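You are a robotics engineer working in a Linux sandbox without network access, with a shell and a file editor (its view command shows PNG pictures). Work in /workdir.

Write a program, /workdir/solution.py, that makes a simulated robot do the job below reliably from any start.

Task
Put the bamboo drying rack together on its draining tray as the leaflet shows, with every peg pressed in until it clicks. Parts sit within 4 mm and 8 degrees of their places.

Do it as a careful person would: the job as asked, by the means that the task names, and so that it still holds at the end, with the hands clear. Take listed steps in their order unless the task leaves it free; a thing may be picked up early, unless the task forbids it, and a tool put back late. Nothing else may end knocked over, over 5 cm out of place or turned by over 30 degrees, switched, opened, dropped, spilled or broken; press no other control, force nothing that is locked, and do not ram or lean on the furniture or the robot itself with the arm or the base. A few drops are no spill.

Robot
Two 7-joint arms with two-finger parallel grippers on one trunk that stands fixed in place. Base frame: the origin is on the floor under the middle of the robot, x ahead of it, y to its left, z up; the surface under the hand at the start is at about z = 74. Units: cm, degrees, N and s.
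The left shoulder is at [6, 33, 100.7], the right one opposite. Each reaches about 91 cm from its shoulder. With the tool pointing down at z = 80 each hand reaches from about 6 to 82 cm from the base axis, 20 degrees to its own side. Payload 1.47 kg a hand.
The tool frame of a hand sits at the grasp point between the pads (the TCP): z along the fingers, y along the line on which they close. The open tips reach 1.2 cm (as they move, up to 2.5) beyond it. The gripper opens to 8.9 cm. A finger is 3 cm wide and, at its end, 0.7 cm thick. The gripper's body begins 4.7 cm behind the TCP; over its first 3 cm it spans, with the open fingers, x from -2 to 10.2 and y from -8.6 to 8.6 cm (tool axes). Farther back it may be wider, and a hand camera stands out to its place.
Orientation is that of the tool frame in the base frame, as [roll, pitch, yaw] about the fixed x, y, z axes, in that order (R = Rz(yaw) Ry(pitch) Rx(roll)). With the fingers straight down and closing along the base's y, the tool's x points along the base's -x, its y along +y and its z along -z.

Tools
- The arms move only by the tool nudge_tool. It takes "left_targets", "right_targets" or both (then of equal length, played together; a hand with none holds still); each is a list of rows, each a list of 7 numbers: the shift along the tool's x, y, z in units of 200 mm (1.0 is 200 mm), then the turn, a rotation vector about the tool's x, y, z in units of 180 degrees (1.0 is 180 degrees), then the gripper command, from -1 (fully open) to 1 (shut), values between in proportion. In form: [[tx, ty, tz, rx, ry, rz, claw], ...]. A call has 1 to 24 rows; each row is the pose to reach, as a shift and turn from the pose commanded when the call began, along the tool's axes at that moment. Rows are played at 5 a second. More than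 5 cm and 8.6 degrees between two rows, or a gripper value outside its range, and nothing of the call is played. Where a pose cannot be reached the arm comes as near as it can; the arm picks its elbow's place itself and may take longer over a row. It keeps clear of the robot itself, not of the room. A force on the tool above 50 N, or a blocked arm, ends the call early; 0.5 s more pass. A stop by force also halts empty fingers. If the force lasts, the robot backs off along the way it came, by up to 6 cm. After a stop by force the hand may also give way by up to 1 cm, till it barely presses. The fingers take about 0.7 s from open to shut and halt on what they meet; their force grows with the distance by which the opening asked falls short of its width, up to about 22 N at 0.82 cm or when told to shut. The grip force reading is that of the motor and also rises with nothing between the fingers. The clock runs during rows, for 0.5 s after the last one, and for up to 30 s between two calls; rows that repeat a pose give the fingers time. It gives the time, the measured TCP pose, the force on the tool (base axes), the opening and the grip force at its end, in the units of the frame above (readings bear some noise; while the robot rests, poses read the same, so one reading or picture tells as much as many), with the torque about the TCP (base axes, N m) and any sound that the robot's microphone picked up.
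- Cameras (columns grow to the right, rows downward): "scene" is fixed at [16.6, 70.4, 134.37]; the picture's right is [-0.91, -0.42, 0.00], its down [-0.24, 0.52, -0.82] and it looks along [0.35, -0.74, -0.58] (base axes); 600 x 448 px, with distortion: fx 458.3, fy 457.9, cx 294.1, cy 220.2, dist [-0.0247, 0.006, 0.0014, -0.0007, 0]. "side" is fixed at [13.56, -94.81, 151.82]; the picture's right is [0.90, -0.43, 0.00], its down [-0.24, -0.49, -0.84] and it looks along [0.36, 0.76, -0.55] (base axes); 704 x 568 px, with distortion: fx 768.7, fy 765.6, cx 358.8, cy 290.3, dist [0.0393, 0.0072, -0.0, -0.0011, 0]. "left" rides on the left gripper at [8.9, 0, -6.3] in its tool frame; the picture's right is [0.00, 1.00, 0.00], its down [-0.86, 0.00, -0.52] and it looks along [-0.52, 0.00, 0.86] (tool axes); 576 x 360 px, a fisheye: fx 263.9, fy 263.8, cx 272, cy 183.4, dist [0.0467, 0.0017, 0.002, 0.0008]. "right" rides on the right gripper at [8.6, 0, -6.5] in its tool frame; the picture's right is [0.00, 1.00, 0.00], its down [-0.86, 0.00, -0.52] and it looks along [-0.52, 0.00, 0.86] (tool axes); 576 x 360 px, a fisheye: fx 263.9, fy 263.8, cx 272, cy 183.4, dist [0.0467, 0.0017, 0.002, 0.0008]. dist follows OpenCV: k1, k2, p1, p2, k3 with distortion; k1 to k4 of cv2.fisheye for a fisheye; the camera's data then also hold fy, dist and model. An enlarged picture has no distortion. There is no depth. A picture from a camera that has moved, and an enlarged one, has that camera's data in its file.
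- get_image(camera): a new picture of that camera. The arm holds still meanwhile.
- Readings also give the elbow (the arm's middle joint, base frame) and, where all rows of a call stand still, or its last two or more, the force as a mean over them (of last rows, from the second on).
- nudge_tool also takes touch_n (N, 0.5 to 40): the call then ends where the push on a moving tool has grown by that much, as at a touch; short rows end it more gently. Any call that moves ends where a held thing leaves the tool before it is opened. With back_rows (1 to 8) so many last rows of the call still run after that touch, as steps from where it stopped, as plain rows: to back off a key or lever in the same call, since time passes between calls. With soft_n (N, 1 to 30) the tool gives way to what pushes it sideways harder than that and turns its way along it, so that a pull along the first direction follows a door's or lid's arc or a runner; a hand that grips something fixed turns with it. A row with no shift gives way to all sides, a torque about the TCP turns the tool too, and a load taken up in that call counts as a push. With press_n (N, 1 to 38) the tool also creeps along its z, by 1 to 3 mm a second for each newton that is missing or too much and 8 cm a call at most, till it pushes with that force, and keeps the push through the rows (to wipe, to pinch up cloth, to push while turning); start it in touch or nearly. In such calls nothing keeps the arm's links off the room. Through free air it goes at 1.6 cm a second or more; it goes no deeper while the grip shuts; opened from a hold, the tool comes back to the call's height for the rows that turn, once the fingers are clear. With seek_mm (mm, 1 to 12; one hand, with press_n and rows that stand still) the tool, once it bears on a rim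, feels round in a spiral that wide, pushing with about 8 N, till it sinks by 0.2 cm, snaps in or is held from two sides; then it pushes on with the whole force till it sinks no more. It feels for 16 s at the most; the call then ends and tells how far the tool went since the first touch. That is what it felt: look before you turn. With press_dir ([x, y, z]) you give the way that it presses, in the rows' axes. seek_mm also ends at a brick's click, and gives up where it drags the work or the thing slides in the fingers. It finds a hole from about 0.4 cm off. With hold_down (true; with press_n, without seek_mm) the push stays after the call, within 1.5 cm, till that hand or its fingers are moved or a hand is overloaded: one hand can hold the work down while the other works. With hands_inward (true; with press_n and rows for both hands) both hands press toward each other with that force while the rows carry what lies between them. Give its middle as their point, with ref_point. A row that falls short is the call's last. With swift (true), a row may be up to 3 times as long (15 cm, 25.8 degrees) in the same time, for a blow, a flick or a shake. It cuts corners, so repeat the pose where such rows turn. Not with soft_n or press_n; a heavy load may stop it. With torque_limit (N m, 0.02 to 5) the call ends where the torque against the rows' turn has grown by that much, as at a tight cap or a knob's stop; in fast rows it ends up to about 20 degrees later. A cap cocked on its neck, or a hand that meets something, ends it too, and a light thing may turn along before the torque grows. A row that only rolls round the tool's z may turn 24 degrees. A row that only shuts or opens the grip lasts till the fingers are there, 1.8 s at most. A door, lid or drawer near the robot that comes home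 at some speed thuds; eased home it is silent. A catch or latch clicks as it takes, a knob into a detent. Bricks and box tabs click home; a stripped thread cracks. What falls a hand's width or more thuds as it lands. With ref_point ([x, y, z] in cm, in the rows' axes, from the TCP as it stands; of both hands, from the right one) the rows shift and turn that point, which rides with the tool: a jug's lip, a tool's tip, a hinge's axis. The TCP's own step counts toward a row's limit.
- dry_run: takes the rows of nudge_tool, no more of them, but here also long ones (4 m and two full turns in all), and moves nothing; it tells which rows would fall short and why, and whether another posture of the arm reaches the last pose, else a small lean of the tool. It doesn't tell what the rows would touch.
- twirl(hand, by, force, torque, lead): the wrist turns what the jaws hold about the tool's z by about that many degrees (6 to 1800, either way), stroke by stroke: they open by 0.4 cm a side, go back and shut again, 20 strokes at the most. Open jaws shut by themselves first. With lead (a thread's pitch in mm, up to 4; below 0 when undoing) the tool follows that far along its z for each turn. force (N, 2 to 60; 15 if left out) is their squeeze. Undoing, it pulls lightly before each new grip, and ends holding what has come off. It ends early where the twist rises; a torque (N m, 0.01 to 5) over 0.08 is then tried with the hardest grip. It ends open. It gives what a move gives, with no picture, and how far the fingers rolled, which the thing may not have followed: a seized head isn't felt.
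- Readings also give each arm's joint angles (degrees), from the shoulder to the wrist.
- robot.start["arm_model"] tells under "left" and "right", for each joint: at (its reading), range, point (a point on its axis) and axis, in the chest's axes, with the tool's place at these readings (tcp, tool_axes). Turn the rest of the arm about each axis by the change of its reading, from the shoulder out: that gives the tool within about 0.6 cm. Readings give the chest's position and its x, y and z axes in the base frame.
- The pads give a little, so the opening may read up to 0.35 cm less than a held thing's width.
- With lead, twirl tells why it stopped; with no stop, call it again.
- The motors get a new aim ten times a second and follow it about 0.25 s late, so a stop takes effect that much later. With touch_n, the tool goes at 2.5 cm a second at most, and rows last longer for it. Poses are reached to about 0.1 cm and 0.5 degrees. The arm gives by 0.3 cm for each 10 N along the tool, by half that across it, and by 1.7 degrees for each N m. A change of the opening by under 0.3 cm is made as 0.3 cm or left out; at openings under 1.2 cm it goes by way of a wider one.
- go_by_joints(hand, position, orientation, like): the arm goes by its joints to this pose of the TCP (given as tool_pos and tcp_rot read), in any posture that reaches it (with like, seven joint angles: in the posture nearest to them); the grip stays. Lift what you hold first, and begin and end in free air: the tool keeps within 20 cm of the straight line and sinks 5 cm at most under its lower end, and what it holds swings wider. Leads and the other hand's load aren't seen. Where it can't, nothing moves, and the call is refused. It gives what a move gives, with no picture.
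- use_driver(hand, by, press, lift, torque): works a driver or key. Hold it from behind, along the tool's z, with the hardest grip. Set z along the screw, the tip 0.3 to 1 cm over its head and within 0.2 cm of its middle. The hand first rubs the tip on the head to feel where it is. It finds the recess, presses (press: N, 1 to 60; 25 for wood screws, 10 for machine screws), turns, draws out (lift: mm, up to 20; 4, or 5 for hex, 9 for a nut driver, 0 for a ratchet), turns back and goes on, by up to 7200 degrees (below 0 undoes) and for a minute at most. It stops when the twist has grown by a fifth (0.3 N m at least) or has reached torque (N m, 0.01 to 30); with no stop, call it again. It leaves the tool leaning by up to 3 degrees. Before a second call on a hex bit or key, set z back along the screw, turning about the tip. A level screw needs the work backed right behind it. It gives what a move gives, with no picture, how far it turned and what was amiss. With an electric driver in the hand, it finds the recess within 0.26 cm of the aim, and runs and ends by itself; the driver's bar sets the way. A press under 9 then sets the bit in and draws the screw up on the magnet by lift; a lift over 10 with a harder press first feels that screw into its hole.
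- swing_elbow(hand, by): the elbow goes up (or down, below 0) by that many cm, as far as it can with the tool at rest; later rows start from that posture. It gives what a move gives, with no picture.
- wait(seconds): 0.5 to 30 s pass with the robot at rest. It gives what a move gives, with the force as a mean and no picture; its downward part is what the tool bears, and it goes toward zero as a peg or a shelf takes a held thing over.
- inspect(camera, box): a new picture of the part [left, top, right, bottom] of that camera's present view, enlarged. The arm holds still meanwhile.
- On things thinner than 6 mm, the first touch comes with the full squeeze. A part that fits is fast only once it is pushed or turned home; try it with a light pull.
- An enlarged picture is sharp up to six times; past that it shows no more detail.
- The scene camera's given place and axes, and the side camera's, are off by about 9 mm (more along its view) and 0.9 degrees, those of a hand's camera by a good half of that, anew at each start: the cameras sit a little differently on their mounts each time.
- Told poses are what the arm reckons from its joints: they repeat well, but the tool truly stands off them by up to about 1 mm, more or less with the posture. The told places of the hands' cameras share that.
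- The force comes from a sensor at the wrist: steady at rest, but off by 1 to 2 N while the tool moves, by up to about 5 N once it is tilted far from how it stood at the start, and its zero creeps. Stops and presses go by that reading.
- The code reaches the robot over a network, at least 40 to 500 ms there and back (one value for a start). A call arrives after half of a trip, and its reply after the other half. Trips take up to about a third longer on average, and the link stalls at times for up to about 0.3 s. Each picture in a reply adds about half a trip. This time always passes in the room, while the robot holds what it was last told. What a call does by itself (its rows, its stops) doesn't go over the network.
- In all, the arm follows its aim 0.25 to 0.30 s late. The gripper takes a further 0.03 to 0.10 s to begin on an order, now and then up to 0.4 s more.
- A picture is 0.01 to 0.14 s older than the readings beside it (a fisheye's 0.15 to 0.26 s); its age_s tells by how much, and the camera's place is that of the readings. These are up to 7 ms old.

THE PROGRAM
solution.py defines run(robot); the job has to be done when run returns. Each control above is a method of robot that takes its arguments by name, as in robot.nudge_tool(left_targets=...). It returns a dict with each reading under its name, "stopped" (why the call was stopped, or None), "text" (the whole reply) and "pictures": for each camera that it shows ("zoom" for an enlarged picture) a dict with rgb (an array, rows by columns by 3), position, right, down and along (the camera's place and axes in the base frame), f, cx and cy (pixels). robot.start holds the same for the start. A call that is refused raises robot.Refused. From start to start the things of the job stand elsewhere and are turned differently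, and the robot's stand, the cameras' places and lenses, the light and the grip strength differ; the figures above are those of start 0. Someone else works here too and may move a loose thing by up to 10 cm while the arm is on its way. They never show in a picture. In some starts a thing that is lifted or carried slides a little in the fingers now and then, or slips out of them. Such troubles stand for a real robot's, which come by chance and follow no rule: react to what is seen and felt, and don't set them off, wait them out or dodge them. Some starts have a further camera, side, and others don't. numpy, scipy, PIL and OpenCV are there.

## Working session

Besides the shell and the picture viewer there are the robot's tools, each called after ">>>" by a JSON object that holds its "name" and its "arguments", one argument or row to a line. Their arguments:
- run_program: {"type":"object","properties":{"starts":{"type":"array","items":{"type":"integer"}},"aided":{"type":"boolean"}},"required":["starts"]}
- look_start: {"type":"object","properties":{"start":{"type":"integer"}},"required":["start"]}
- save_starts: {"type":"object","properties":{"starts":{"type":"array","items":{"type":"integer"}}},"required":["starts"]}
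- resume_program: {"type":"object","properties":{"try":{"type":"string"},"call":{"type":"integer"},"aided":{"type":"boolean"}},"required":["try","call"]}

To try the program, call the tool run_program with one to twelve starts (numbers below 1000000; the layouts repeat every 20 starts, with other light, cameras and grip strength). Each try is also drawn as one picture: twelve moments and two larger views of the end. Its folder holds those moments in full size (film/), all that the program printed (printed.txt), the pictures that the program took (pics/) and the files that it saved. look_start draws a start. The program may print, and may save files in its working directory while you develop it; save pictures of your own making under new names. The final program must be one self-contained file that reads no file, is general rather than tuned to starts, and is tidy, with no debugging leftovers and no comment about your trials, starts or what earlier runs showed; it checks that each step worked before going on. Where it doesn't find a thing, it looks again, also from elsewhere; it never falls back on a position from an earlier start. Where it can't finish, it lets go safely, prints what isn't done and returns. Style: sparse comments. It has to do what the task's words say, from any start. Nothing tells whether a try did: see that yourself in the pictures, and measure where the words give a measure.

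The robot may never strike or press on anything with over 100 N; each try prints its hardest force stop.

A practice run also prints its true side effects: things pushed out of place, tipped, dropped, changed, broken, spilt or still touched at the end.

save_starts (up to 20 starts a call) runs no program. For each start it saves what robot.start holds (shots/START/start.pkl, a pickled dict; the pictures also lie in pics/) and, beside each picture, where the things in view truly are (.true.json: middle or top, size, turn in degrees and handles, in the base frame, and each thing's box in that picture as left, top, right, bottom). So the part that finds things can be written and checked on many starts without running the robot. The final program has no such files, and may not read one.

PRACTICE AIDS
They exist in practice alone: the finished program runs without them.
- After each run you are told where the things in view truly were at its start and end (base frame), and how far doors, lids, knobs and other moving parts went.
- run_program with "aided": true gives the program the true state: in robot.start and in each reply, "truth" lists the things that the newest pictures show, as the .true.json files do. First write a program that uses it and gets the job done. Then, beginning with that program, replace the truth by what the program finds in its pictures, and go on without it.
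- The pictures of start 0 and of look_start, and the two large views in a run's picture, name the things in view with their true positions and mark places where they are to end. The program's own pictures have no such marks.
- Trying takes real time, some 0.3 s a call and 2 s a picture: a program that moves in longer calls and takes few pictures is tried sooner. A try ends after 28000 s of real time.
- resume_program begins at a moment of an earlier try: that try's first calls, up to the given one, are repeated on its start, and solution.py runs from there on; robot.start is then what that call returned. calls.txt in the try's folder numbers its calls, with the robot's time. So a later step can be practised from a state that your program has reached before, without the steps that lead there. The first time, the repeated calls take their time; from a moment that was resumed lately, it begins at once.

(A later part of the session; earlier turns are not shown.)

```bash
cd /workdir; cat dev/f_job.py
```

```text
# ---------------------------------------------------------------- the job

# Where to feel for a hole, in the tool's axes; along the pads a peg's place is less certain than across them.
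HOPS = sorted((np.array([i + j % 2 / 2, 0.87 * j]) * 0.18 for i in range(-5, 6) for j in range(-3, 4)),
              key=lambda hop: np.hypot((hop[0] - 0.07) / 1.6, hop[1]))[:43]


def around(place, reach):
    return [(c - reach, c + reach) for c in place[:2]]


class Job:
    def __init__(self, robot):
        self.robot = robot
        self.arms = [Arm(robot, "left"), Arm(robot, "right")]
        self.scene = Scene()
        self.busy = None

    def use(self, arm):
        if self.busy not in (None, arm):
            self.busy.park()
        self.busy = arm

    def other(self, arm):
        return self.arms[arm is self.arms[0]]

    def check_load(self, arm):
        if arm.load and arm.width < 0.6:
            self.scene.lose(arm.load)
            arm.load = None
            raise Trouble("the part slipped out")

    def travel(self, arm, goal):
        """Goes to the goal, only as high as is needed to clear everything on the way."""
        load = arm.load
        points = skins(self.scene.things, load)
        boxes = hand_boxes(arm.width if load else arm.opening)
        level = max(goal[2, 3], arm.aim[2, 3] if load else TABLE + 15)
        for z in np.arange(level, level + 20, 1.5):
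            goals = [at_height(arm.aim, max(z, arm.aim[2, 3])), at_height(goal, z), goal]
            steps = [step for step in arm.route(goals[:2], 2.0) if step[2, 3] > z - 0.01]
            if all(distance_to(points, step, boxes) > 1.2
                   and not (load and distance_to(points, step @ load.offset, load.shape.boxes) < 1.2) for step in steps):
                break
        goals = [g for g, before in zip(goals, [arm.aim] + goals) if max(gap(g, before)) > 0.01] or [goal]
        arrived = arm.move(*goals, stride=2.5 if load else 4.0)
        self.check_load(arm)
        if not arrived:
            raise Trouble("the arm did not get there")

    # -------- looking

    def look_from(self, arm, eye, target, heading):
        self.use(arm)
        arm.move(arm.looking(eye, target, heading))
        return arm.look()

    def first_sight(self, arm):
        """A view that shows the tray, before it is known how this hand's camera sits on its mount."""
        for x, y, heading in ((46, 14, 25), (54, 4, 60), (50, -4, 25), (52, 22, 90)):
            arm.camera.gains = None
            view = self.look_from(arm, (x, y * arm.sign, TABLE + 35), (x + 10, (y - 4) * arm.sign, TABLE),
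                                  heading * arm.sign)
            if self.scene.find_tray([view], ((40, 86), (-24, 24))):
                return view
        raise Trouble("the tray is not to be seen")

    def calibrate(self, arm):
        """Looks at the tray from all sides and learns from it how the camera sits on the hand."""
        views = [self.first_sight(arm)]
        tray = self.scene.tray
        for eye, target, heading in (((-4, 3, 34), (-4, 15, 0), 95), ((2, 10, 32), (-2, 10, 0), 165),
                                     ((-6, 29, 32), (-4, 11, 0), 255)):
            fit_mount(views, tray)
            eye, target = tray.place + np.array([eye, target]) * (1, arm.sign, 1)
            views.append(self.look_from(arm, eye, target, heading * arm.sign))
        fit_mount(views, tray)
        return views

    def survey(self):
        scene = self.scene
        for arm in self.arms:
            arm.park()
        right, left = (self.calibrate(arm) for arm in self.arms[::-1])
        scene.find_leaflet(left + right)
        x, y, _ = scene.tray.place
        sides = [(left, ((x - 30, x + 26), (y - 20, y + 42))), (right, ((x - 30, x + 26), (y - 42, y + 20)))]
        for shape in (PEG, CUP, SHELF, RAIL, SLAT):
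            for views, area in sides[::-1] if shape.round else sides:
                if scene.lacking(shape):
                    scene.find_upright(views, shape, area)
            if scene.lacking(shape):
                scene.leads[shape] = scene.tray.place
        scene.homes = [Thing(thing.shape, thing.pose) for thing in scene.parts]
        scene.locate_block()

    def observe(self, arm, earlier=()):
        """Takes a picture and brings the things near the hand up to date."""
        scene, view = self.scene, arm.look()
        self.check_load(arm)
        views = [*earlier, view]
        if np.linalg.norm(scene.tray.place - view.eye) < NEAR:
            if scene.track_rack(views):
                scene.leads.pop(TRAY, None)
            else:
                scene.leads[TRAY] = scene.tray.place
        for thing in scene.loose:
            thing.share = scene.track(views, thing) if np.linalg.norm(thing.place - view.eye) < NEAR else None
        if arm.load:
            arm.load.share = scene.track_load(view, arm)
        return view

    def views_of(self, target):
        """Views of the target from several sides, all by one hand."""
        target = np.array([*target[:2], TABLE])
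        arm = min(self.arms, key=lambda a: np.linalg.norm(a.shoulder - target) - 6 * (a is self.busy))
        points, views = skins(self.scene.things), []
        back = unit((arm.shoulder - target) * (1, 1, 0))
        for heading in np.degrees(np.arctan2(back[1], back[0])) + np.array([0, 110, -110, 55, -55]):
            side = flat(0, 0, 0, heading)[:3, 0]
            tools = [arm.looking(target + 25 * UP - 7 * side + pull * back, target + 7 * side, heading)
                     for pull in range(0, 25, 5)]
            tools = [tool for tool in tools if strain(arm, [tool]) < 5 and clearance(points, tool, OPEN) > 2.5]
            if tools and len(views) < 4:
                self.use(arm)
                arm.opening = OPEN
                with contextlib.suppress(Trouble):
                    self.travel(arm, tools[0])
                views.append(self.observe(arm, views))
        return views

    def seek(self, shape, target):
        """Looks for what is lacking of this shape near the target; tells whether all of it was found."""
        scene, area, views = self.scene, around(target, 17), self.views_of(target)
        if len(views) < 2:
            return False
        if shape is TRAY:
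            return scene.track_rack(views) or scene.find_tray(views, area)
        scene.find_upright(views, shape, area)
        if scene.lacking(shape):
            scene.find_fallen(views, shape, area)
        return not scene.lacking(shape)

    def recover(self):
        """Looks for the things that are not where they were: there first, then all over the table."""
        scene = self.scene
        for _ in range(len(KIT) + 1):
            if not scene.leads:
                break
            shape = TRAY if TRAY in scene.leads else next(iter(scene.leads))
            elsewhere = [scene.tray.place + (x, y, 0) for x in (-12, 10) for y in (-26, 0, 26)]
            lead = scene.leads[shape]
            targets = [lead] + sorted(elsewhere, key=lambda place: np.linalg.norm(place - lead))
            if not any(self.seek(shape, target) for target in targets) and shape is TRAY:
                raise Trouble("the tray is not to be seen")
            scene.leads.pop(shape, None)
        scene.locate_block()

    # -------- taking and leaving

    def miss(self, thing, why):
        if thing.offset is None:
            self.scene.lose(thing)
        raise Trouble(why)

    def take(self, thing, hold):
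        """Closes the hand on the part, after a near look at it."""
        scene, arm, before = self.scene, hold.arm, thing.pose
        arm.opening = OPEN
        self.travel(arm, backed_off(hold.tool, 8))
        view = self.observe(arm)
        if thing.offset is not None:
            share, thing.pose = scene.trial([view], thing, before, (0.3, 0.3, 0.3, 1, 1, 1), reaches=WIDE)
            scene.note('observe', Thing(thing.shape, before), thing, share, 0)
        elif thing.shape is PEG and thing.share and thing in scene.parts:
            scene.right_way_up([view], thing, thing.share)
        distance, angle = gap(thing.pose, before)
        if thing not in scene.parts or distance > 1 or angle > 8:
            raise Trouble("the part is not where it was")
        tool = thing.pose @ inv(before) @ hold.tool
        arm.opening = hold.opening
        # Beside a lying peg the fingertips feel their way down to what it lies on.
        deeper = 0.8 * (thing.shape is PEG and hold.grasp.face == 1 and thing.offset is None)
        if arm.feel(backed_off(tool, 4), raised(tool, -deeper), force=6, stride=0.5):
            if gap(arm.pose, tool)[0] > max(0.3, deeper + 0.1):
                self.miss(thing, "the fingers met something")
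            if deeper:
                thing.pose = raised(thing.pose, arm.pose[2, 3] - tool[2, 3] + 0.3)
                arm.move(raised(arm.aim, 0.15))
        arm.grip(0)
        if abs(arm.width - hold.grasp.width) > 0.4:
            arm.grip(hold.opening)
            self.miss(thing, "the fingers did not close on the part")
        # The pads centre the part and square it; along them it stays where it was.
        offset = inv(hold.grasp.tool)
        offset[[0, 2], 3] = apply(inv(arm.pose), thing.place)[[0, 2]]
        return offset

    def pick(self, thing, hold):
        arm = hold.arm
        self.use(arm)
        thing.failures[arm] += 3
        thing.offset, arm.load = self.take(thing, hold), thing
        thing.origin = thing.pose
        view = self.observe(arm)
        if not thing.shape.round and self.scene.held_amiss(view, thing):
            self.release(arm, hold.opening)
            self.miss(thing, "the part is not in the fingers as it should be")
        thing.failures[arm] -= 3

    def release(self, arm, opening, back=8):
        thing, arm.load = arm.load, None
        arm.grip(opening)
        arm.move(backed_off(arm.aim, 4), stride=2)
        arm.opening = OPEN
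        arm.move(backed_off(arm.aim, back - 4), stride=1.5)
        thing.offset = None

    def hand_over(self, giver, face, goals):
        """Passes the part to the other hand, which takes it from that face."""
        scene, taker, thing = self.scene, self.other(giver), giver.load
        x, y, _ = scene.tray.place
        plan = plan_handover(giver, taker, face, goals, scene.things, (x - 16, y / 2))
        if plan is None:
            raise Trouble("the part can't be handed over")
        tool, hold = plan
        variant = inv(tool @ thing.offset) @ hold.pose
        self.travel(giver, tool)
        self.observe(giver)
        thing.pose = hold.pose = thing.pose @ variant
        scene.obstacles[Hand] = Thing(Hand(giver.width), giver.pose)
        try:
            offset = self.take(thing, hold)
        except Trouble:
            taker.grip(hold.opening)
            taker.move(backed_off(taker.aim, 8))
            taker.park()
            raise
        finally:
            del scene.obstacles[Hand]
        self.release(giver, giver.width + 2)
        giver.park()
        thing.offset, taker.load, self.busy = offset, thing, taker
        self.observe(taker)
        return taker

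    def turn_up(self, arm, face, goals):
        """Passes a part that is held from that face from hand to hand; gives the arm that holds it from the top."""
        thing = arm.load
        if face == 0:
            return arm
        if face == 2:
            return self.hand_over(self.hand_over(arm, 1, goals), 0, goals)
        arm = self.hand_over(arm, 0, goals)
        if thing.shape is CUP:  # which end is the open one shows only when it stands upright
            self.travel(arm, raised(swung(thing.pose, UP, thing.place), 3) @ inv(thing.offset))
            self.observe(arm)
            if thing.share < 0.5:
                thing.offset = thing.offset @ face_turn(CUP, 2)
                return self.turn_up(arm, 2, goals)
        return arm

    def hold_at(self, arm, poses):
        """The best way for the loaded hand to bring its part to one of these poses."""
        grasp = Grasp(inv(arm.load.offset), 0, arm.width + 0.1)
        return best_hold(arm, grasp, poses, skins(self.scene.things, arm.load))

    def set_down(self, arm):
        """Puts the part where one like it lay, or else lowers it where it is."""
        scene, thing = self.scene, arm.load
        spots = [Thing(thing.shape, thing.origin)] + [home for home in scene.homes if home.shape is thing.shape]
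        free = [spot.pose for spot in spots if not any(overlap(spot, t) for t in scene.things if t is not thing)]
        hold = self.hold_at(arm, [variant for pose in free for variant in place_poses(thing.shape, pose)])
        tool = raised(arm.aim, TABLE - lowest(thing.pose, thing.shape.boxes))
        if hold:
            self.travel(arm, raised(hold.tool, 2.5))
            tool = hold.tool
        arm.feel(raised(tool, -0.3), force=4, stride=0.3)
        self.check_load(arm)
        self.release(arm, hold.opening if hold else arm.width + 1)
        thing.pose = laid_flat(thing.shape, thing.pose)
        self.observe(arm)

    # -------- seating

    def seat_bar(self, arm, tool, depth):
        """Lowers a bar into its place, rubbing it to and fro where it lands on an edge."""
        axis, last, part = 0, np.inf, tool @ arm.load.offset
        for span, leeway in ((0.4, 0.12), (0.4, 0.12), (0.45, 0.27), (0.6, 0.27), (0.6, 0.27), (None, 0.27)):
            touched = arm.feel(raised(tool, -0.5), force=5, stride=0.15)
            self.check_load(arm)
            short = arm.pose[2, 3] - tool[2, 3]
            self.scene.note('short', short, touched)
            if short < leeway or short > depth + 0.5 or span is None:
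                return short < leeway
            axis, last = int(short > 0.6) if short < last - 0.15 else 1 - axis, short
            sweep = span * np.sin(np.linspace(0, 2 * np.pi, 21))
            arm.play([shifted(tool, step * part[:3, axis] + (short - 0.3) * UP) for step in sweep], touch_n=15)

    def seat_cup(self, arm, tool, depth):
        for last in (False, True):
            arm.feel(at_height(arm.aim, tool[2, 3] - 0.6), force=4, stride=0.4)
            self.check_load(arm)
            self.scene.note('short', arm.pose[2, 3] - tool[2, 3])
            inside = arm.pose[2, 3] - tool[2, 3] < depth - 1.2
            if inside or last:
                return inside
            arm.feel_round()

    def press(self, arm, spot, limit):
        """Presses down till a peg clicks or stands firm against this force; tells whether it bore the push."""
        top, bears = arm.pose[2, 3], True
        for _ in range(16):
            # Under load the arm sags sideways, which would cant the peg; a held peg shows where its hole is.
            aside = spot[:2, 3] - arm.pose[:2, 3]
            if arm.load:
                aside += np.clip(arm.push[:2] / 12 - aside, -0.3, 0.3)
            before, down = arm.pose[2, 3], 0.45 if np.linalg.norm(aside) < 0.25 else 0.15
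            arm.play([shifted(arm.aim, [*aside, -down])] * 2)
            self.check_load(arm)
            sunk = top - arm.pose[2, 3]
            bears = sunk < 0.45 or arm.push[2] > 2.5
            firm = arm.push[2] > limit and before - arm.pose[2, 3] < 0.2 * down
            if arm.clicked or firm or not bears or sunk > TENON + 0.3:
                break
        self.scene.note('pressed', arm.clicked, top - arm.pose[2, 3], arm.push, arm.pose[:2, 3] - spot[:2, 3])
        arm.move(arm.pose)
        return bears

    def press_in(self, arm, spot, tool):
        """Presses on a peg that seems to have found its hole; tells whether it went in."""
        level = arm.pose[2, 3]
        for over, limit in ((spot, 11), (tool, 15), (tool, 15)):
            bears = self.press(arm, over, limit)
            sunk = level - arm.pose[2, 3]
            if arm.clicked or not bears or not 0.14 < sunk < TENON:
                break
        self.scene.note('ended', (arm.pose[:3, 3] - tool[:3, 3]) @ flat(0, 0, 0, yaw_of(tool))[:3, :2], arm.push, yaw_of(tool))
        if sunk > TENON and not arm.clicked:
            raise Trouble("the peg gives way in the fingers")
        return arm.clicked or (bears and sunk > 0.2)

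    def seat_peg(self, arm, tool, depth):
        """Touches down here and there till the peg finds its hole, and presses it in; tells whether it is in."""
        arm.clicked, arm.idle_force = False, arm.force
        axes, rim = flat(0, 0, 0, yaw_of(tool))[:3, :2], tool[2, 3] + depth
        spots, levels, passed, misses = [shifted(tool, axes @ hop) for hop in HOPS], [], None, 0
        while spots:  # dragged over the wood or pressed on it, the peg would pivot between the pads
            spot = spots.pop(0)
            if levels:
                rim = max(levels[-3:])
                clear = max(rim, tool[2, 3] + depth) + 0.45
                arm.move(at_height(arm.aim, clear), at_height(spot, clear), stride=0.5)
            touched = arm.feel(raised(spot, -0.5), force=3.5, stride=0.25)
            self.check_load(arm)
            level = arm.pose[2, 3]
            self.scene.note('short', level - tool[2, 3], (spot[:3, 3] - tool[:3, 3]) @ axes, (arm.pose[:3, 3] - tool[:3, 3]) @ axes)
            if passed is not None and 0.13 < level - levels[-1] < 0.6:  # so the last touch was in the hole
                spots.insert(0, passed)
            levels.append(level)
            passed = spot
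            if touched and 0.085 < rim - level < 0.6:
                if self.press_in(arm, spot, tool):
                    return True
                passed, misses = None, misses + 1
                if misses == 4:
                    raise Trouble("the peg stands askew in the fingers")
        return False

    def press_top(self, arm, peg, slot):
        """Presses a peg that stands in its hole home with the shut fingertips."""
        top = apply(peg.pose, UP * PEG.size[2] / 2)
        hold = plan_poke([arm] if arm else self.arms, spins(frame(top)), skins(self.scene.things, peg))
        if hold is None:
            raise Trouble("no hand reaches the peg's top")
        arm, upright = hold.arm, shifted(hold.tool, self.scene.goal(slot)[:3, 3] - top)
        self.use(arm)
        arm.grip(0)
        self.travel(arm, raised(hold.tool, 3))
        arm.clicked, arm.idle_force = False, arm.force
        if arm.feel(raised(hold.tool, -1), force=3.5, stride=0.25):
            self.press(arm, upright, 30)
        arm.move(raised(arm.aim, 2.5))
        arm.opening = OPEN
        arm.move(backed_off(arm.aim, 3), stride=1)
        if not arm.clicked:
            self.miss(peg, "the peg did not click")

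    def place(self, arm, slot):
        scene, thing = self.scene, arm.load
        hover = slot.depth + (7 if thing.shape is RAIL else 2)
        seat = {PEG: self.seat_peg, CUP: self.seat_cup}.get(thing.shape, self.seat_bar)
        for _ in range(4):
            goal = scene.goal(slot)
            hold = self.hold_at(arm, place_poses(thing.shape, goal))
            if hold is None:
                raise Trouble("this hand can't bring the part to its place")
            self.travel(arm, raised(hold.tool, hover))
            view = self.observe(arm)
            if TRAY in scene.leads:
                raise Trouble("the tray is not where it was")
            tool = scene.goal(slot, view) @ inv(goal) @ hold.pose @ inv(thing.offset)
            distance, angle = gap(tool, hold.tool)
            if distance > 1 or angle > 4:
                continue
            arm.move(raised(tool, slot.depth + 0.8), stride=2)
            if seat(arm, tool, slot.depth):
                break
            arm.move(at_height(arm.pose, tool[2, 3] + slot.depth + 1.5), stride=1)
        else:
            raise Trouble("the part does not go in")
        self.release(arm, hold.opening, 12 if thing.shape is RAIL else 8)
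        if thing.shape is PEG:
            if not arm.clicked:
                thing.pose = raised(goal, 0.4)
                self.press_top(arm, thing, slot)
            return scene.seat(slot, thing)
        view = arm.look()
        scene.track_rack([view])
        scene.verify([view], slot, thing)
        if thing in scene.loose:  # one picture tells little about height
            views = self.views_of(thing.place)
            if thing in scene.loose:
                scene.verify(views, slot, thing)
        if not slot.thing:
            raise Trouble("the part does not sit right")

    def drag(self, thing, hold, by):
        """Draws a lying part over the table with the shut fingertips."""
        arm, before = hold.arm, thing.pose
        self.use(arm)
        arm.opening = OPEN
        self.travel(arm, backed_off(hold.tool, 8))
        self.observe(arm)
        if not thing.share or thing not in self.scene.parts:
            raise Trouble("the part is not where it was")
        tool, hooked = thing.pose @ inv(before) @ hold.tool, thing.shape is SHELF
        arm.grip(0)
        touched = arm.feel(backed_off(tool, 3), raised(tool, 0 if hooked else -0.5), force=4, stride=0.3)
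        if touched == hooked or arm.pose[2, 3] > tool[2, 3] + 1:
            self.miss(thing, "the fingers did not find the part")
        start = arm.pose
        if hooked:
            arm.feel(shifted(start, by), force=8, stride=0.5)
        else:
            arm.wipe(by)
        moved = (arm.pose - start)[:3, 3] * (1, 1, 0)
        thing.pose = shifted(thing.pose, moved - 0.5 * hooked * unit(by))
        arm.move(backed_off(shifted(arm.aim, -0.3 * hooked * unit(by)), 4), stride=1)
        arm.opening = OPEN
        arm.move(backed_off(arm.aim, 4), stride=1.5)
        self.observe(arm)

    def bring_within_reach(self, shelf, goals):
        """Draws a shelf that lies too far out toward the robot."""
        scene = self.scene
        way = min(((arm.shoulder - shelf.place) * (1, 1, 0) for arm in self.arms), key=np.linalg.norm)
        if np.linalg.norm(way) > 70 and not plan_pick(self.arms, shelf, goals, scene.things, 8):
            if hold := plan_drag(self.arms, shelf, way, scene.things):
                self.drag(shelf, hold, 6 * unit(way))
                self.recover()

    def make_room(self, parts):
        """Draws one of these parts away from what lies too near for the fingers; tells whether there was one."""
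        things, plans = self.scene.things, []
        for thing in parts:
            lies = thing.place[2] < TABLE + 2.5 and lowest(thing.pose, thing.shape.boxes) < TABLE + 0.25
            won, by = way_clear(thing, things)
            if lies and won > 0.3 and (hold := plan_drag(self.arms, thing, by, things)):
                plans.append((won - 0.1 * hold.cost, (thing, hold, by)))
        if plans:
            self.drag(*best_of(plans)[1])
        return bool(plans)

    def choose(self, slot, goals):
        """The part that is best taken for the slot, and the hold on it; one that lies in the slot comes first."""
        scene, best = self.scene, None
        parts = [thing for thing in scene.loose if thing.shape is slot.shape]
        parts = [thing for thing in parts if overlap(thing, Thing(slot.shape, goals[0][0]))] or parts
        for thing in sorted(parts, key=lambda thing: -thing.pose[2, 2]):
            hold = plan_pick(self.arms, thing, goals, scene.things, best[1].cost if best else 60)
            best = (thing, hold) if hold else best
        if best:
            return best
        if self.make_room(parts):
            slot.tries -= 0.5
        else:
            scene.leads[slot.shape] = scene.tray.place
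            slot.tries += 2
            for thing in parts:
                scene.lose(thing)
        raise Trouble("no part for it can be gripped as it lies")

    def fill(self, slot):
        self.recover()
        goal = self.scene.goal(slot)
        goals = place_poses(slot.shape, goal)
        for thing in self.scene.loose if slot.shape is PEG else ():
            if thing.shape is PEG and gap(thing.pose, goal)[0] < 1.2 and thing.pose[2, 2] > 0.96:
                self.press_top(None, thing, slot)
                return self.scene.seat(slot, thing)
        for thing in self.scene.loose if slot.shape is SHELF else ():
            if thing.shape is SHELF:
                self.bring_within_reach(thing, goals)
        thing, hold = self.choose(slot, goals)
        self.pick(thing, hold)
        self.place(self.turn_up(hold.arm, hold.grasp.face, goals), slot)

    def withdraw(self):
        """After a step that failed: the hand is emptied and drawn back."""
        arm = self.busy
        if arm is None:
            return
        for _ in range(2):
            with contextlib.suppress(Trouble):
                if arm.load:
                    self.set_down(arm)
        if arm.load:
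            self.release(arm, arm.width + 1)
        height = arm.aim[2, 3] - TABLE
        if height < 14:
            arm.move(backed_off(arm.aim, min(6, 14 - height)), stride=2)

    def check_rack(self):
        """Looks the rack over; a part that does not sit in its place counts as loose or lost again."""
        views = self.views_of(self.scene.tray.place)
        for slot in self.scene.slots:
            thing, slot.thing = slot.thing, None
            if thing:
                self.scene.verify(views, slot, thing)

    def assemble(self):
        while slot := self.scene.next_slot():
            slot.tries += 1
            try:
                self.fill(slot)
            except Trouble:
                self.withdraw()
            if not self.scene.next_slot():
                self.check_rack()


def run(robot):
    job = Job(robot)
    try:
        job.survey()
        job.assemble()
    except (Trouble, robot.Refused) as trouble:
        print("Stopped:", trouble)
    finally:
        with contextlib.suppress(Trouble):
            job.withdraw()
            job.use(None)
    undone = [slot.name for slot in job.scene.slots if not slot.thing]
    print("Not done: " + ", ".join(undone) if undone else "The rack is assembled.")
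```

```bash
cd /workdir; grep -nE "FORCED|DRAG|TROUBLE|found|verify.*peg|FILL|SLOT" runs/025_start431/log.txt | cut -c1-200 | sed -n 17,90p; cat dev/z_debug.py; cat tmp/crowd2.py
```

```text
245: DRAG by [-6.0, 0.0, 0.0] plan left shelf [79.7, 32.7, 74.8] face0 c1.8 tips[-0.0, 0.0, -0.0] (3.3 0 ln9) o0.0
257: DRAGGED
599:   found peg [51.95, -10.33, 74.64, 124.31, -6.28, 124.31] 0.77
600:FORCED gap 3.62
620:   found peg [52.86, -10.83, 74.64, -4.69, -89.91, -4.69] 0.87
621:FORCED gap 2.99
642:   found peg [52.91, -11.65, 74.64, -4.74, -89.91, -4.74] 0.81
643:FORCED gap 2.17
664:   found peg [52.88, -12.45, 74.64, -4.72, -89.91, -4.72] 0.84
768:   verify far peg of slat 1 0.98 [-0.0, -0.14, 0.11, -0.0, -0.14, 0.1]
769:   verify near peg of slat 1 0.92 [0.05, -0.16, 0.21, 0.05, -0.16, 0.21]
770:   verify far peg of slat 2 0.88 [-0.04, -0.05, 0.23, -0.04, -0.05, 0.23]
771:   verify near peg of slat 2 0.92 [0.02, -0.08, 0.32, 0.02, -0.08, 0.32]
772:   verify far peg of slat 3 0.87 [-0.13, -0.03, 0.16, -0.13, -0.03, 0.16]
773:   verify near peg of slat 3 0.83 [-0.04, -0.01, 0.18, -0.04, -0.01, 0.17]
774:   verify far peg of slat 4 0.77 [-0.02, -0.01, 0.16, -0.02, -0.01, 0.16]
775:   verify near peg of slat 4 0.87 [0.03, -0.04, 0.11, 0.03, -0.04, 0.12]
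795:TROUBLE in press_top: the peg did not click
812:   found peg [67.08, 12.56, 81.57, -1.22, -0.95, -104.32] 0.85
829:TROUBLE in press_top: the peg did not click
846:   found peg [67.17, 12.59, 81.57, -0.97, -0.91, -93.6] 0.84
863:TROUBLE in press_top: the peg did not click
880:   found peg [67.18, 12.52, 81.56, -0.47, -0.67, -70.24] 0.81
897:TROUBLE in press_top: the peg did not click
914:   found peg [67.18, 12.56, 81.57, -0.31, -0.52, -61.48] 0.83
931:TROUBLE in press_top: the peg did not click
948:   found peg [67.11, 12.52, 81.57, -1.21, -0.94, -104.25] 0.86
965:TROUBLE in press_top: the peg did not click
987:   verify far peg of slat 1 0.99 [0.03, -0.05, 0.05, 0.03, -0.05, 0.05]
988:   verify near peg of slat 1 0.98 [0.04, -0.03, 0.09, 0.04, -0.03, 0.08]
989:   verify far peg of slat 2 0.95 [0.08, -0.05, 0.1, 0.08, -0.05, 0.09]
990:   verify far peg of slat 3 0.76 [-0.06, -0.01, 0.09, -0.06, -0.01, 0.09]
991:   verify near peg of slat 3 0.79 [-0.05, 0.02, 0.11, -0.05, 0.02, 0.1]
992:   verify far peg of slat 4 0.84 [0.04, 0.04, 0.14, 0.04, 0.04, 0.13]
993:   verify near peg of slat 4 0.68 [0.05, 0.04, 0.1, 0.05, 0.04, 0.09]


# ======== development logging (not part of the final program)
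import pickle, time, traceback
_LOG = []; _LOOKS = []; _JOB = [None]; _TRUTH = [None]; _EVENTS = []
def _r(v, n=2): return np.round(np.asarray(v, float), n).tolist()
def _e(T): return _r(np.r_[T[:3, 3], rotvec_of(T)])
def say(*a): _LOG.append(' '.join(map(str, a)))
class _Robot:
    def __init__(self, robot): self.r = robot; self.start = robot.start; self.Refused = robot.Refused; self.n = 0
    def __getattr__(self, name):
        f = getattr(self.r, name)
        def call(**kw):
            try: reply = f(**kw)
            except self.Refused as e: say('REFUSED', name, e); raise
            self.n += 1
            side = 'left' if 'left_targets' in kw or kw.get('hand') == 'left' else 'right'
            if name == 'get_image':
                _TRUTH[0] = reply.get('truth')
                if reply.get('heard'): say('  HEARD', reply['heard'])
            else:
                o = {k: v for k, v in kw.items() if not k.endswith('targets') and k not in ('press_dir', 'like', 'position', 'orientation')}
                keep = [l for l in reply['text'].split('\n') if not l.startswith(('left_', 'right_', 'time', 'chest', 'truth')) and 'joints allow' not in l]
                say(f"  #{self.n} t{reply['time']:.0f} {side[0]} {len(kw.get(side+'_targets', []))}r {o or ''} p{reply[side+'_tool_pos']} F{reply[side+'_ft_force']} w{reply[side+'_width']} g{reply[side+'_grip_force']:.0f} J{_r(reply[side+'_joint angles'],0)}", ' | '.join(keep)[:300])
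            return reply
        return call
_NAMES = {RAIL: 'notched rail', SLAT: 'drilled slat', SHELF: 'cup shelf', CUP: 'chopstick cup', PEG: 'bamboo peg'}
def _true(thing):
    T = _TRUTH[0]
    if not T: return ''
    T = T['things'] if isinstance(T, dict) else T
    c = [t for t in T if t.get('name') == _NAMES.get(thing.shape) and 'centre' in t]
    if not c: return ''
    t = min(c, key=lambda t: np.linalg.norm(np.array(t['centre']) - thing.place))
    return f"TRUE-est{_r(np.array(t['centre']) - thing.place)} tilt{t.get('tilt')}"
_look = Arm.look
def _look2(self):
    v = _look(self); s = _JOB[0].scene
    _LOOKS.append(dict(side=self.side, pic=dict(v.lens), tool=v.tool, width=self.width, error=self.camera.error.copy(), gains=self.camera.gains, n=self.robot.n, truth=_TRUTH[0],
                       things=[(t.shape.name, t.pose.copy(), t in s.seated) for t in s.things if t is not None and t.shape.name != 'hand']))
    say(f'  #{self.robot.n} look {len(_LOOKS)-1}', 'miss', _r(self.pose[:3, 3] - self.aim[:3, 3]))
    return v
Arm.look = _look2
def _note(self, kind, *a):
    if kind in ('observe', 'held'):
        old, new, share, extra = a[:4]
        axes = extra if kind == 'held' else np.eye(3)
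        say(f'   {kind} {old.shape.name} at {_r(new.place)} d{_r(np.r_[(new.place-old.place)@axes, rotvec_of(new.pose@inv(old.pose))@axes])} s{share:.2f}' + (f'/{extra}' if kind == 'observe' else ''), *a[4:], _true(new))
    else: say('  ', kind, *[_e(x) if isinstance(x, np.ndarray) and x.shape == (4, 4) else _r(x) if isinstance(x, (float, np.floating, np.ndarray)) else x for x in a])
Scene.note = _note
def _wrap(name, before=None, after=None):
    f = getattr(Job, name)
    def g(self, *a, **k):
        if before: say(before(self, *a, **k))
        try: out = f(self, *a, **k)
        except Trouble as t:
            if not hasattr(t, 'said'): t.said = 1; say(f'TROUBLE in {name}: {t}'); _EVENTS.append(f'#{self.robot.n} {_SLOT[0]}: {str(t)[4:]}')
            raise
        if after: say(after(self, out))
        return out
    setattr(Job, name, g)
_SLOT = ['']
def _plan(thing, h):
    return f" plan {h.arm.side} {thing.shape.name} {_r(thing.place,1)} face{h.grasp.face} c{h.cost:.1f} tips{_r(apply(h.grasp.tool,(0,0,2.4)),1)} (%.1f %d ln%d) o{h.opening:.1f}" % (*h.arm.reach(h.tool), angle_between(h.tool[:3, 2], -UP))
def _fill(j, s): _SLOT[0] = s.name; return f'== {s.name}'
_wrap('fill', _fill)
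_wrap('check_rack', lambda j: '== CHECK'); _wrap('take', lambda j, t, h: _plan(t, h)); _wrap('place'); _wrap('travel'); _wrap('choose'); _wrap('pick'); _wrap('hand_over', lambda j, *a: ' HANDOVER'); _wrap('set_down', lambda j, *a: ' SET DOWN'); _wrap('press_top', lambda j, *a: ' PRESS TOP')
_wrap('drag', lambda j, t, h, by: f' DRAG by {_r(by,1)}' + _plan(t, h), lambda j, o: ' DRAGGED')
_wrap('seek', lambda j, s, t: f' SEEK {s.name} {_r(t,1)}')
_wrap('survey', None, lambda j, o: 'SURVEY ' + '; '.join(f'{t.shape.name} {_r(t.place[:2])} {yaw_of(t.pose):.0f}' for t in j.scene.things) + ' cams ' + str([(_e(a.camera.error), _r(a.camera.gains)) for a in j.arms]))
_init = Job.__init__
def _init2(self, robot): _JOB[0] = self; _init(self, robot)
Job.__init__ = _init2
_run = run
def run(robot):
    t0 = time.time()
    try: _run(_Robot(robot))
    except Exception: say(traceback.format_exc()); print(traceback.format_exc()[-400:])
    open('log.txt', 'w').write('\n'.join(_LOG) + '\n')
    for l in _LOOKS: l['pic']['rgb'] = cv2.imencode('.png', np.asarray(l['pic']['rgb']))[1]
    pickle.dump(_LOOKS, open('looks.pkl', 'wb'))
    print(f"real {time.time()-t0:.0f}s", len(_EVENTS), "troubles")


# ---- test: the last peg is laid against the block or the tray
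_fill0 = Job.fill; _did = set()
def _fill3(self, slot):
    s = self.scene
    if slot.name not in _did:
        _did.add(slot.name)
        if slot.name == 'near peg of slat 4':
            thing, hold = self.choose(slot, place_poses(PEG, s.goal(slot))); self.pick(thing, hold); arm = hold.arm
            B = s.obstacles[BLOCK].pose; k = np.sign(B[1, 1]); wall = B @ flat(0, 4 * k, 0, 0 if k > 0 else 180)
            if int(s.tray.place[0] * 1e4) % 3 == 0: wall = s.tray.pose @ flat(3, -9.45, 0, 180)
            hs = [self.hold_at(arm, spins(wall @ flat(0, 2.2, 4.5, a) @ frame(rotvec=(0, -25, 0)))) for a in (0, 180)]
            h = min(filter(None, hs), key=lambda h: h.cost)
            self.travel(arm, h.tool); self.release(arm, 2.6); thing.pose = wall; s.lose(thing); self.recover()
            for _ in range(3):
                ts = [t for t in s.loose if t.shape is PEG]
                if not ts: break
                t = ts[0]; y = apply(inv(wall), t.place)[1]; say('FORCED gap', _r(y - 0.64))
                if y < 0.85: break
                tool = flat(*(t.place * (1, 1, 0) + wall[:3, 1] * 2.2 + UP * (TABLE + 0.3)), yaw_of(wall)) @ backed_off(DOWN_TOOL, tip_reach(0))
                tool = min((tool, tool @ flat(0, 0, 0, 180)), key=lambda T: abs(arm.reach(T)[1]))
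                self.use(arm); arm.grip(0); self.travel(arm, raised(tool, 4)); arm.move(tool, stride=1)
                arm.feel(shifted(tool, -wall[:3, 1] * (y + 2.2 - 0.64 - 1.28 - 0.2)), force=3, stride=0.2); arm.move(raised(arm.aim, 6), stride=1)
                s.lose(t); self.recover()
    return _fill0(self, slot)
Job.fill = _fill3
```

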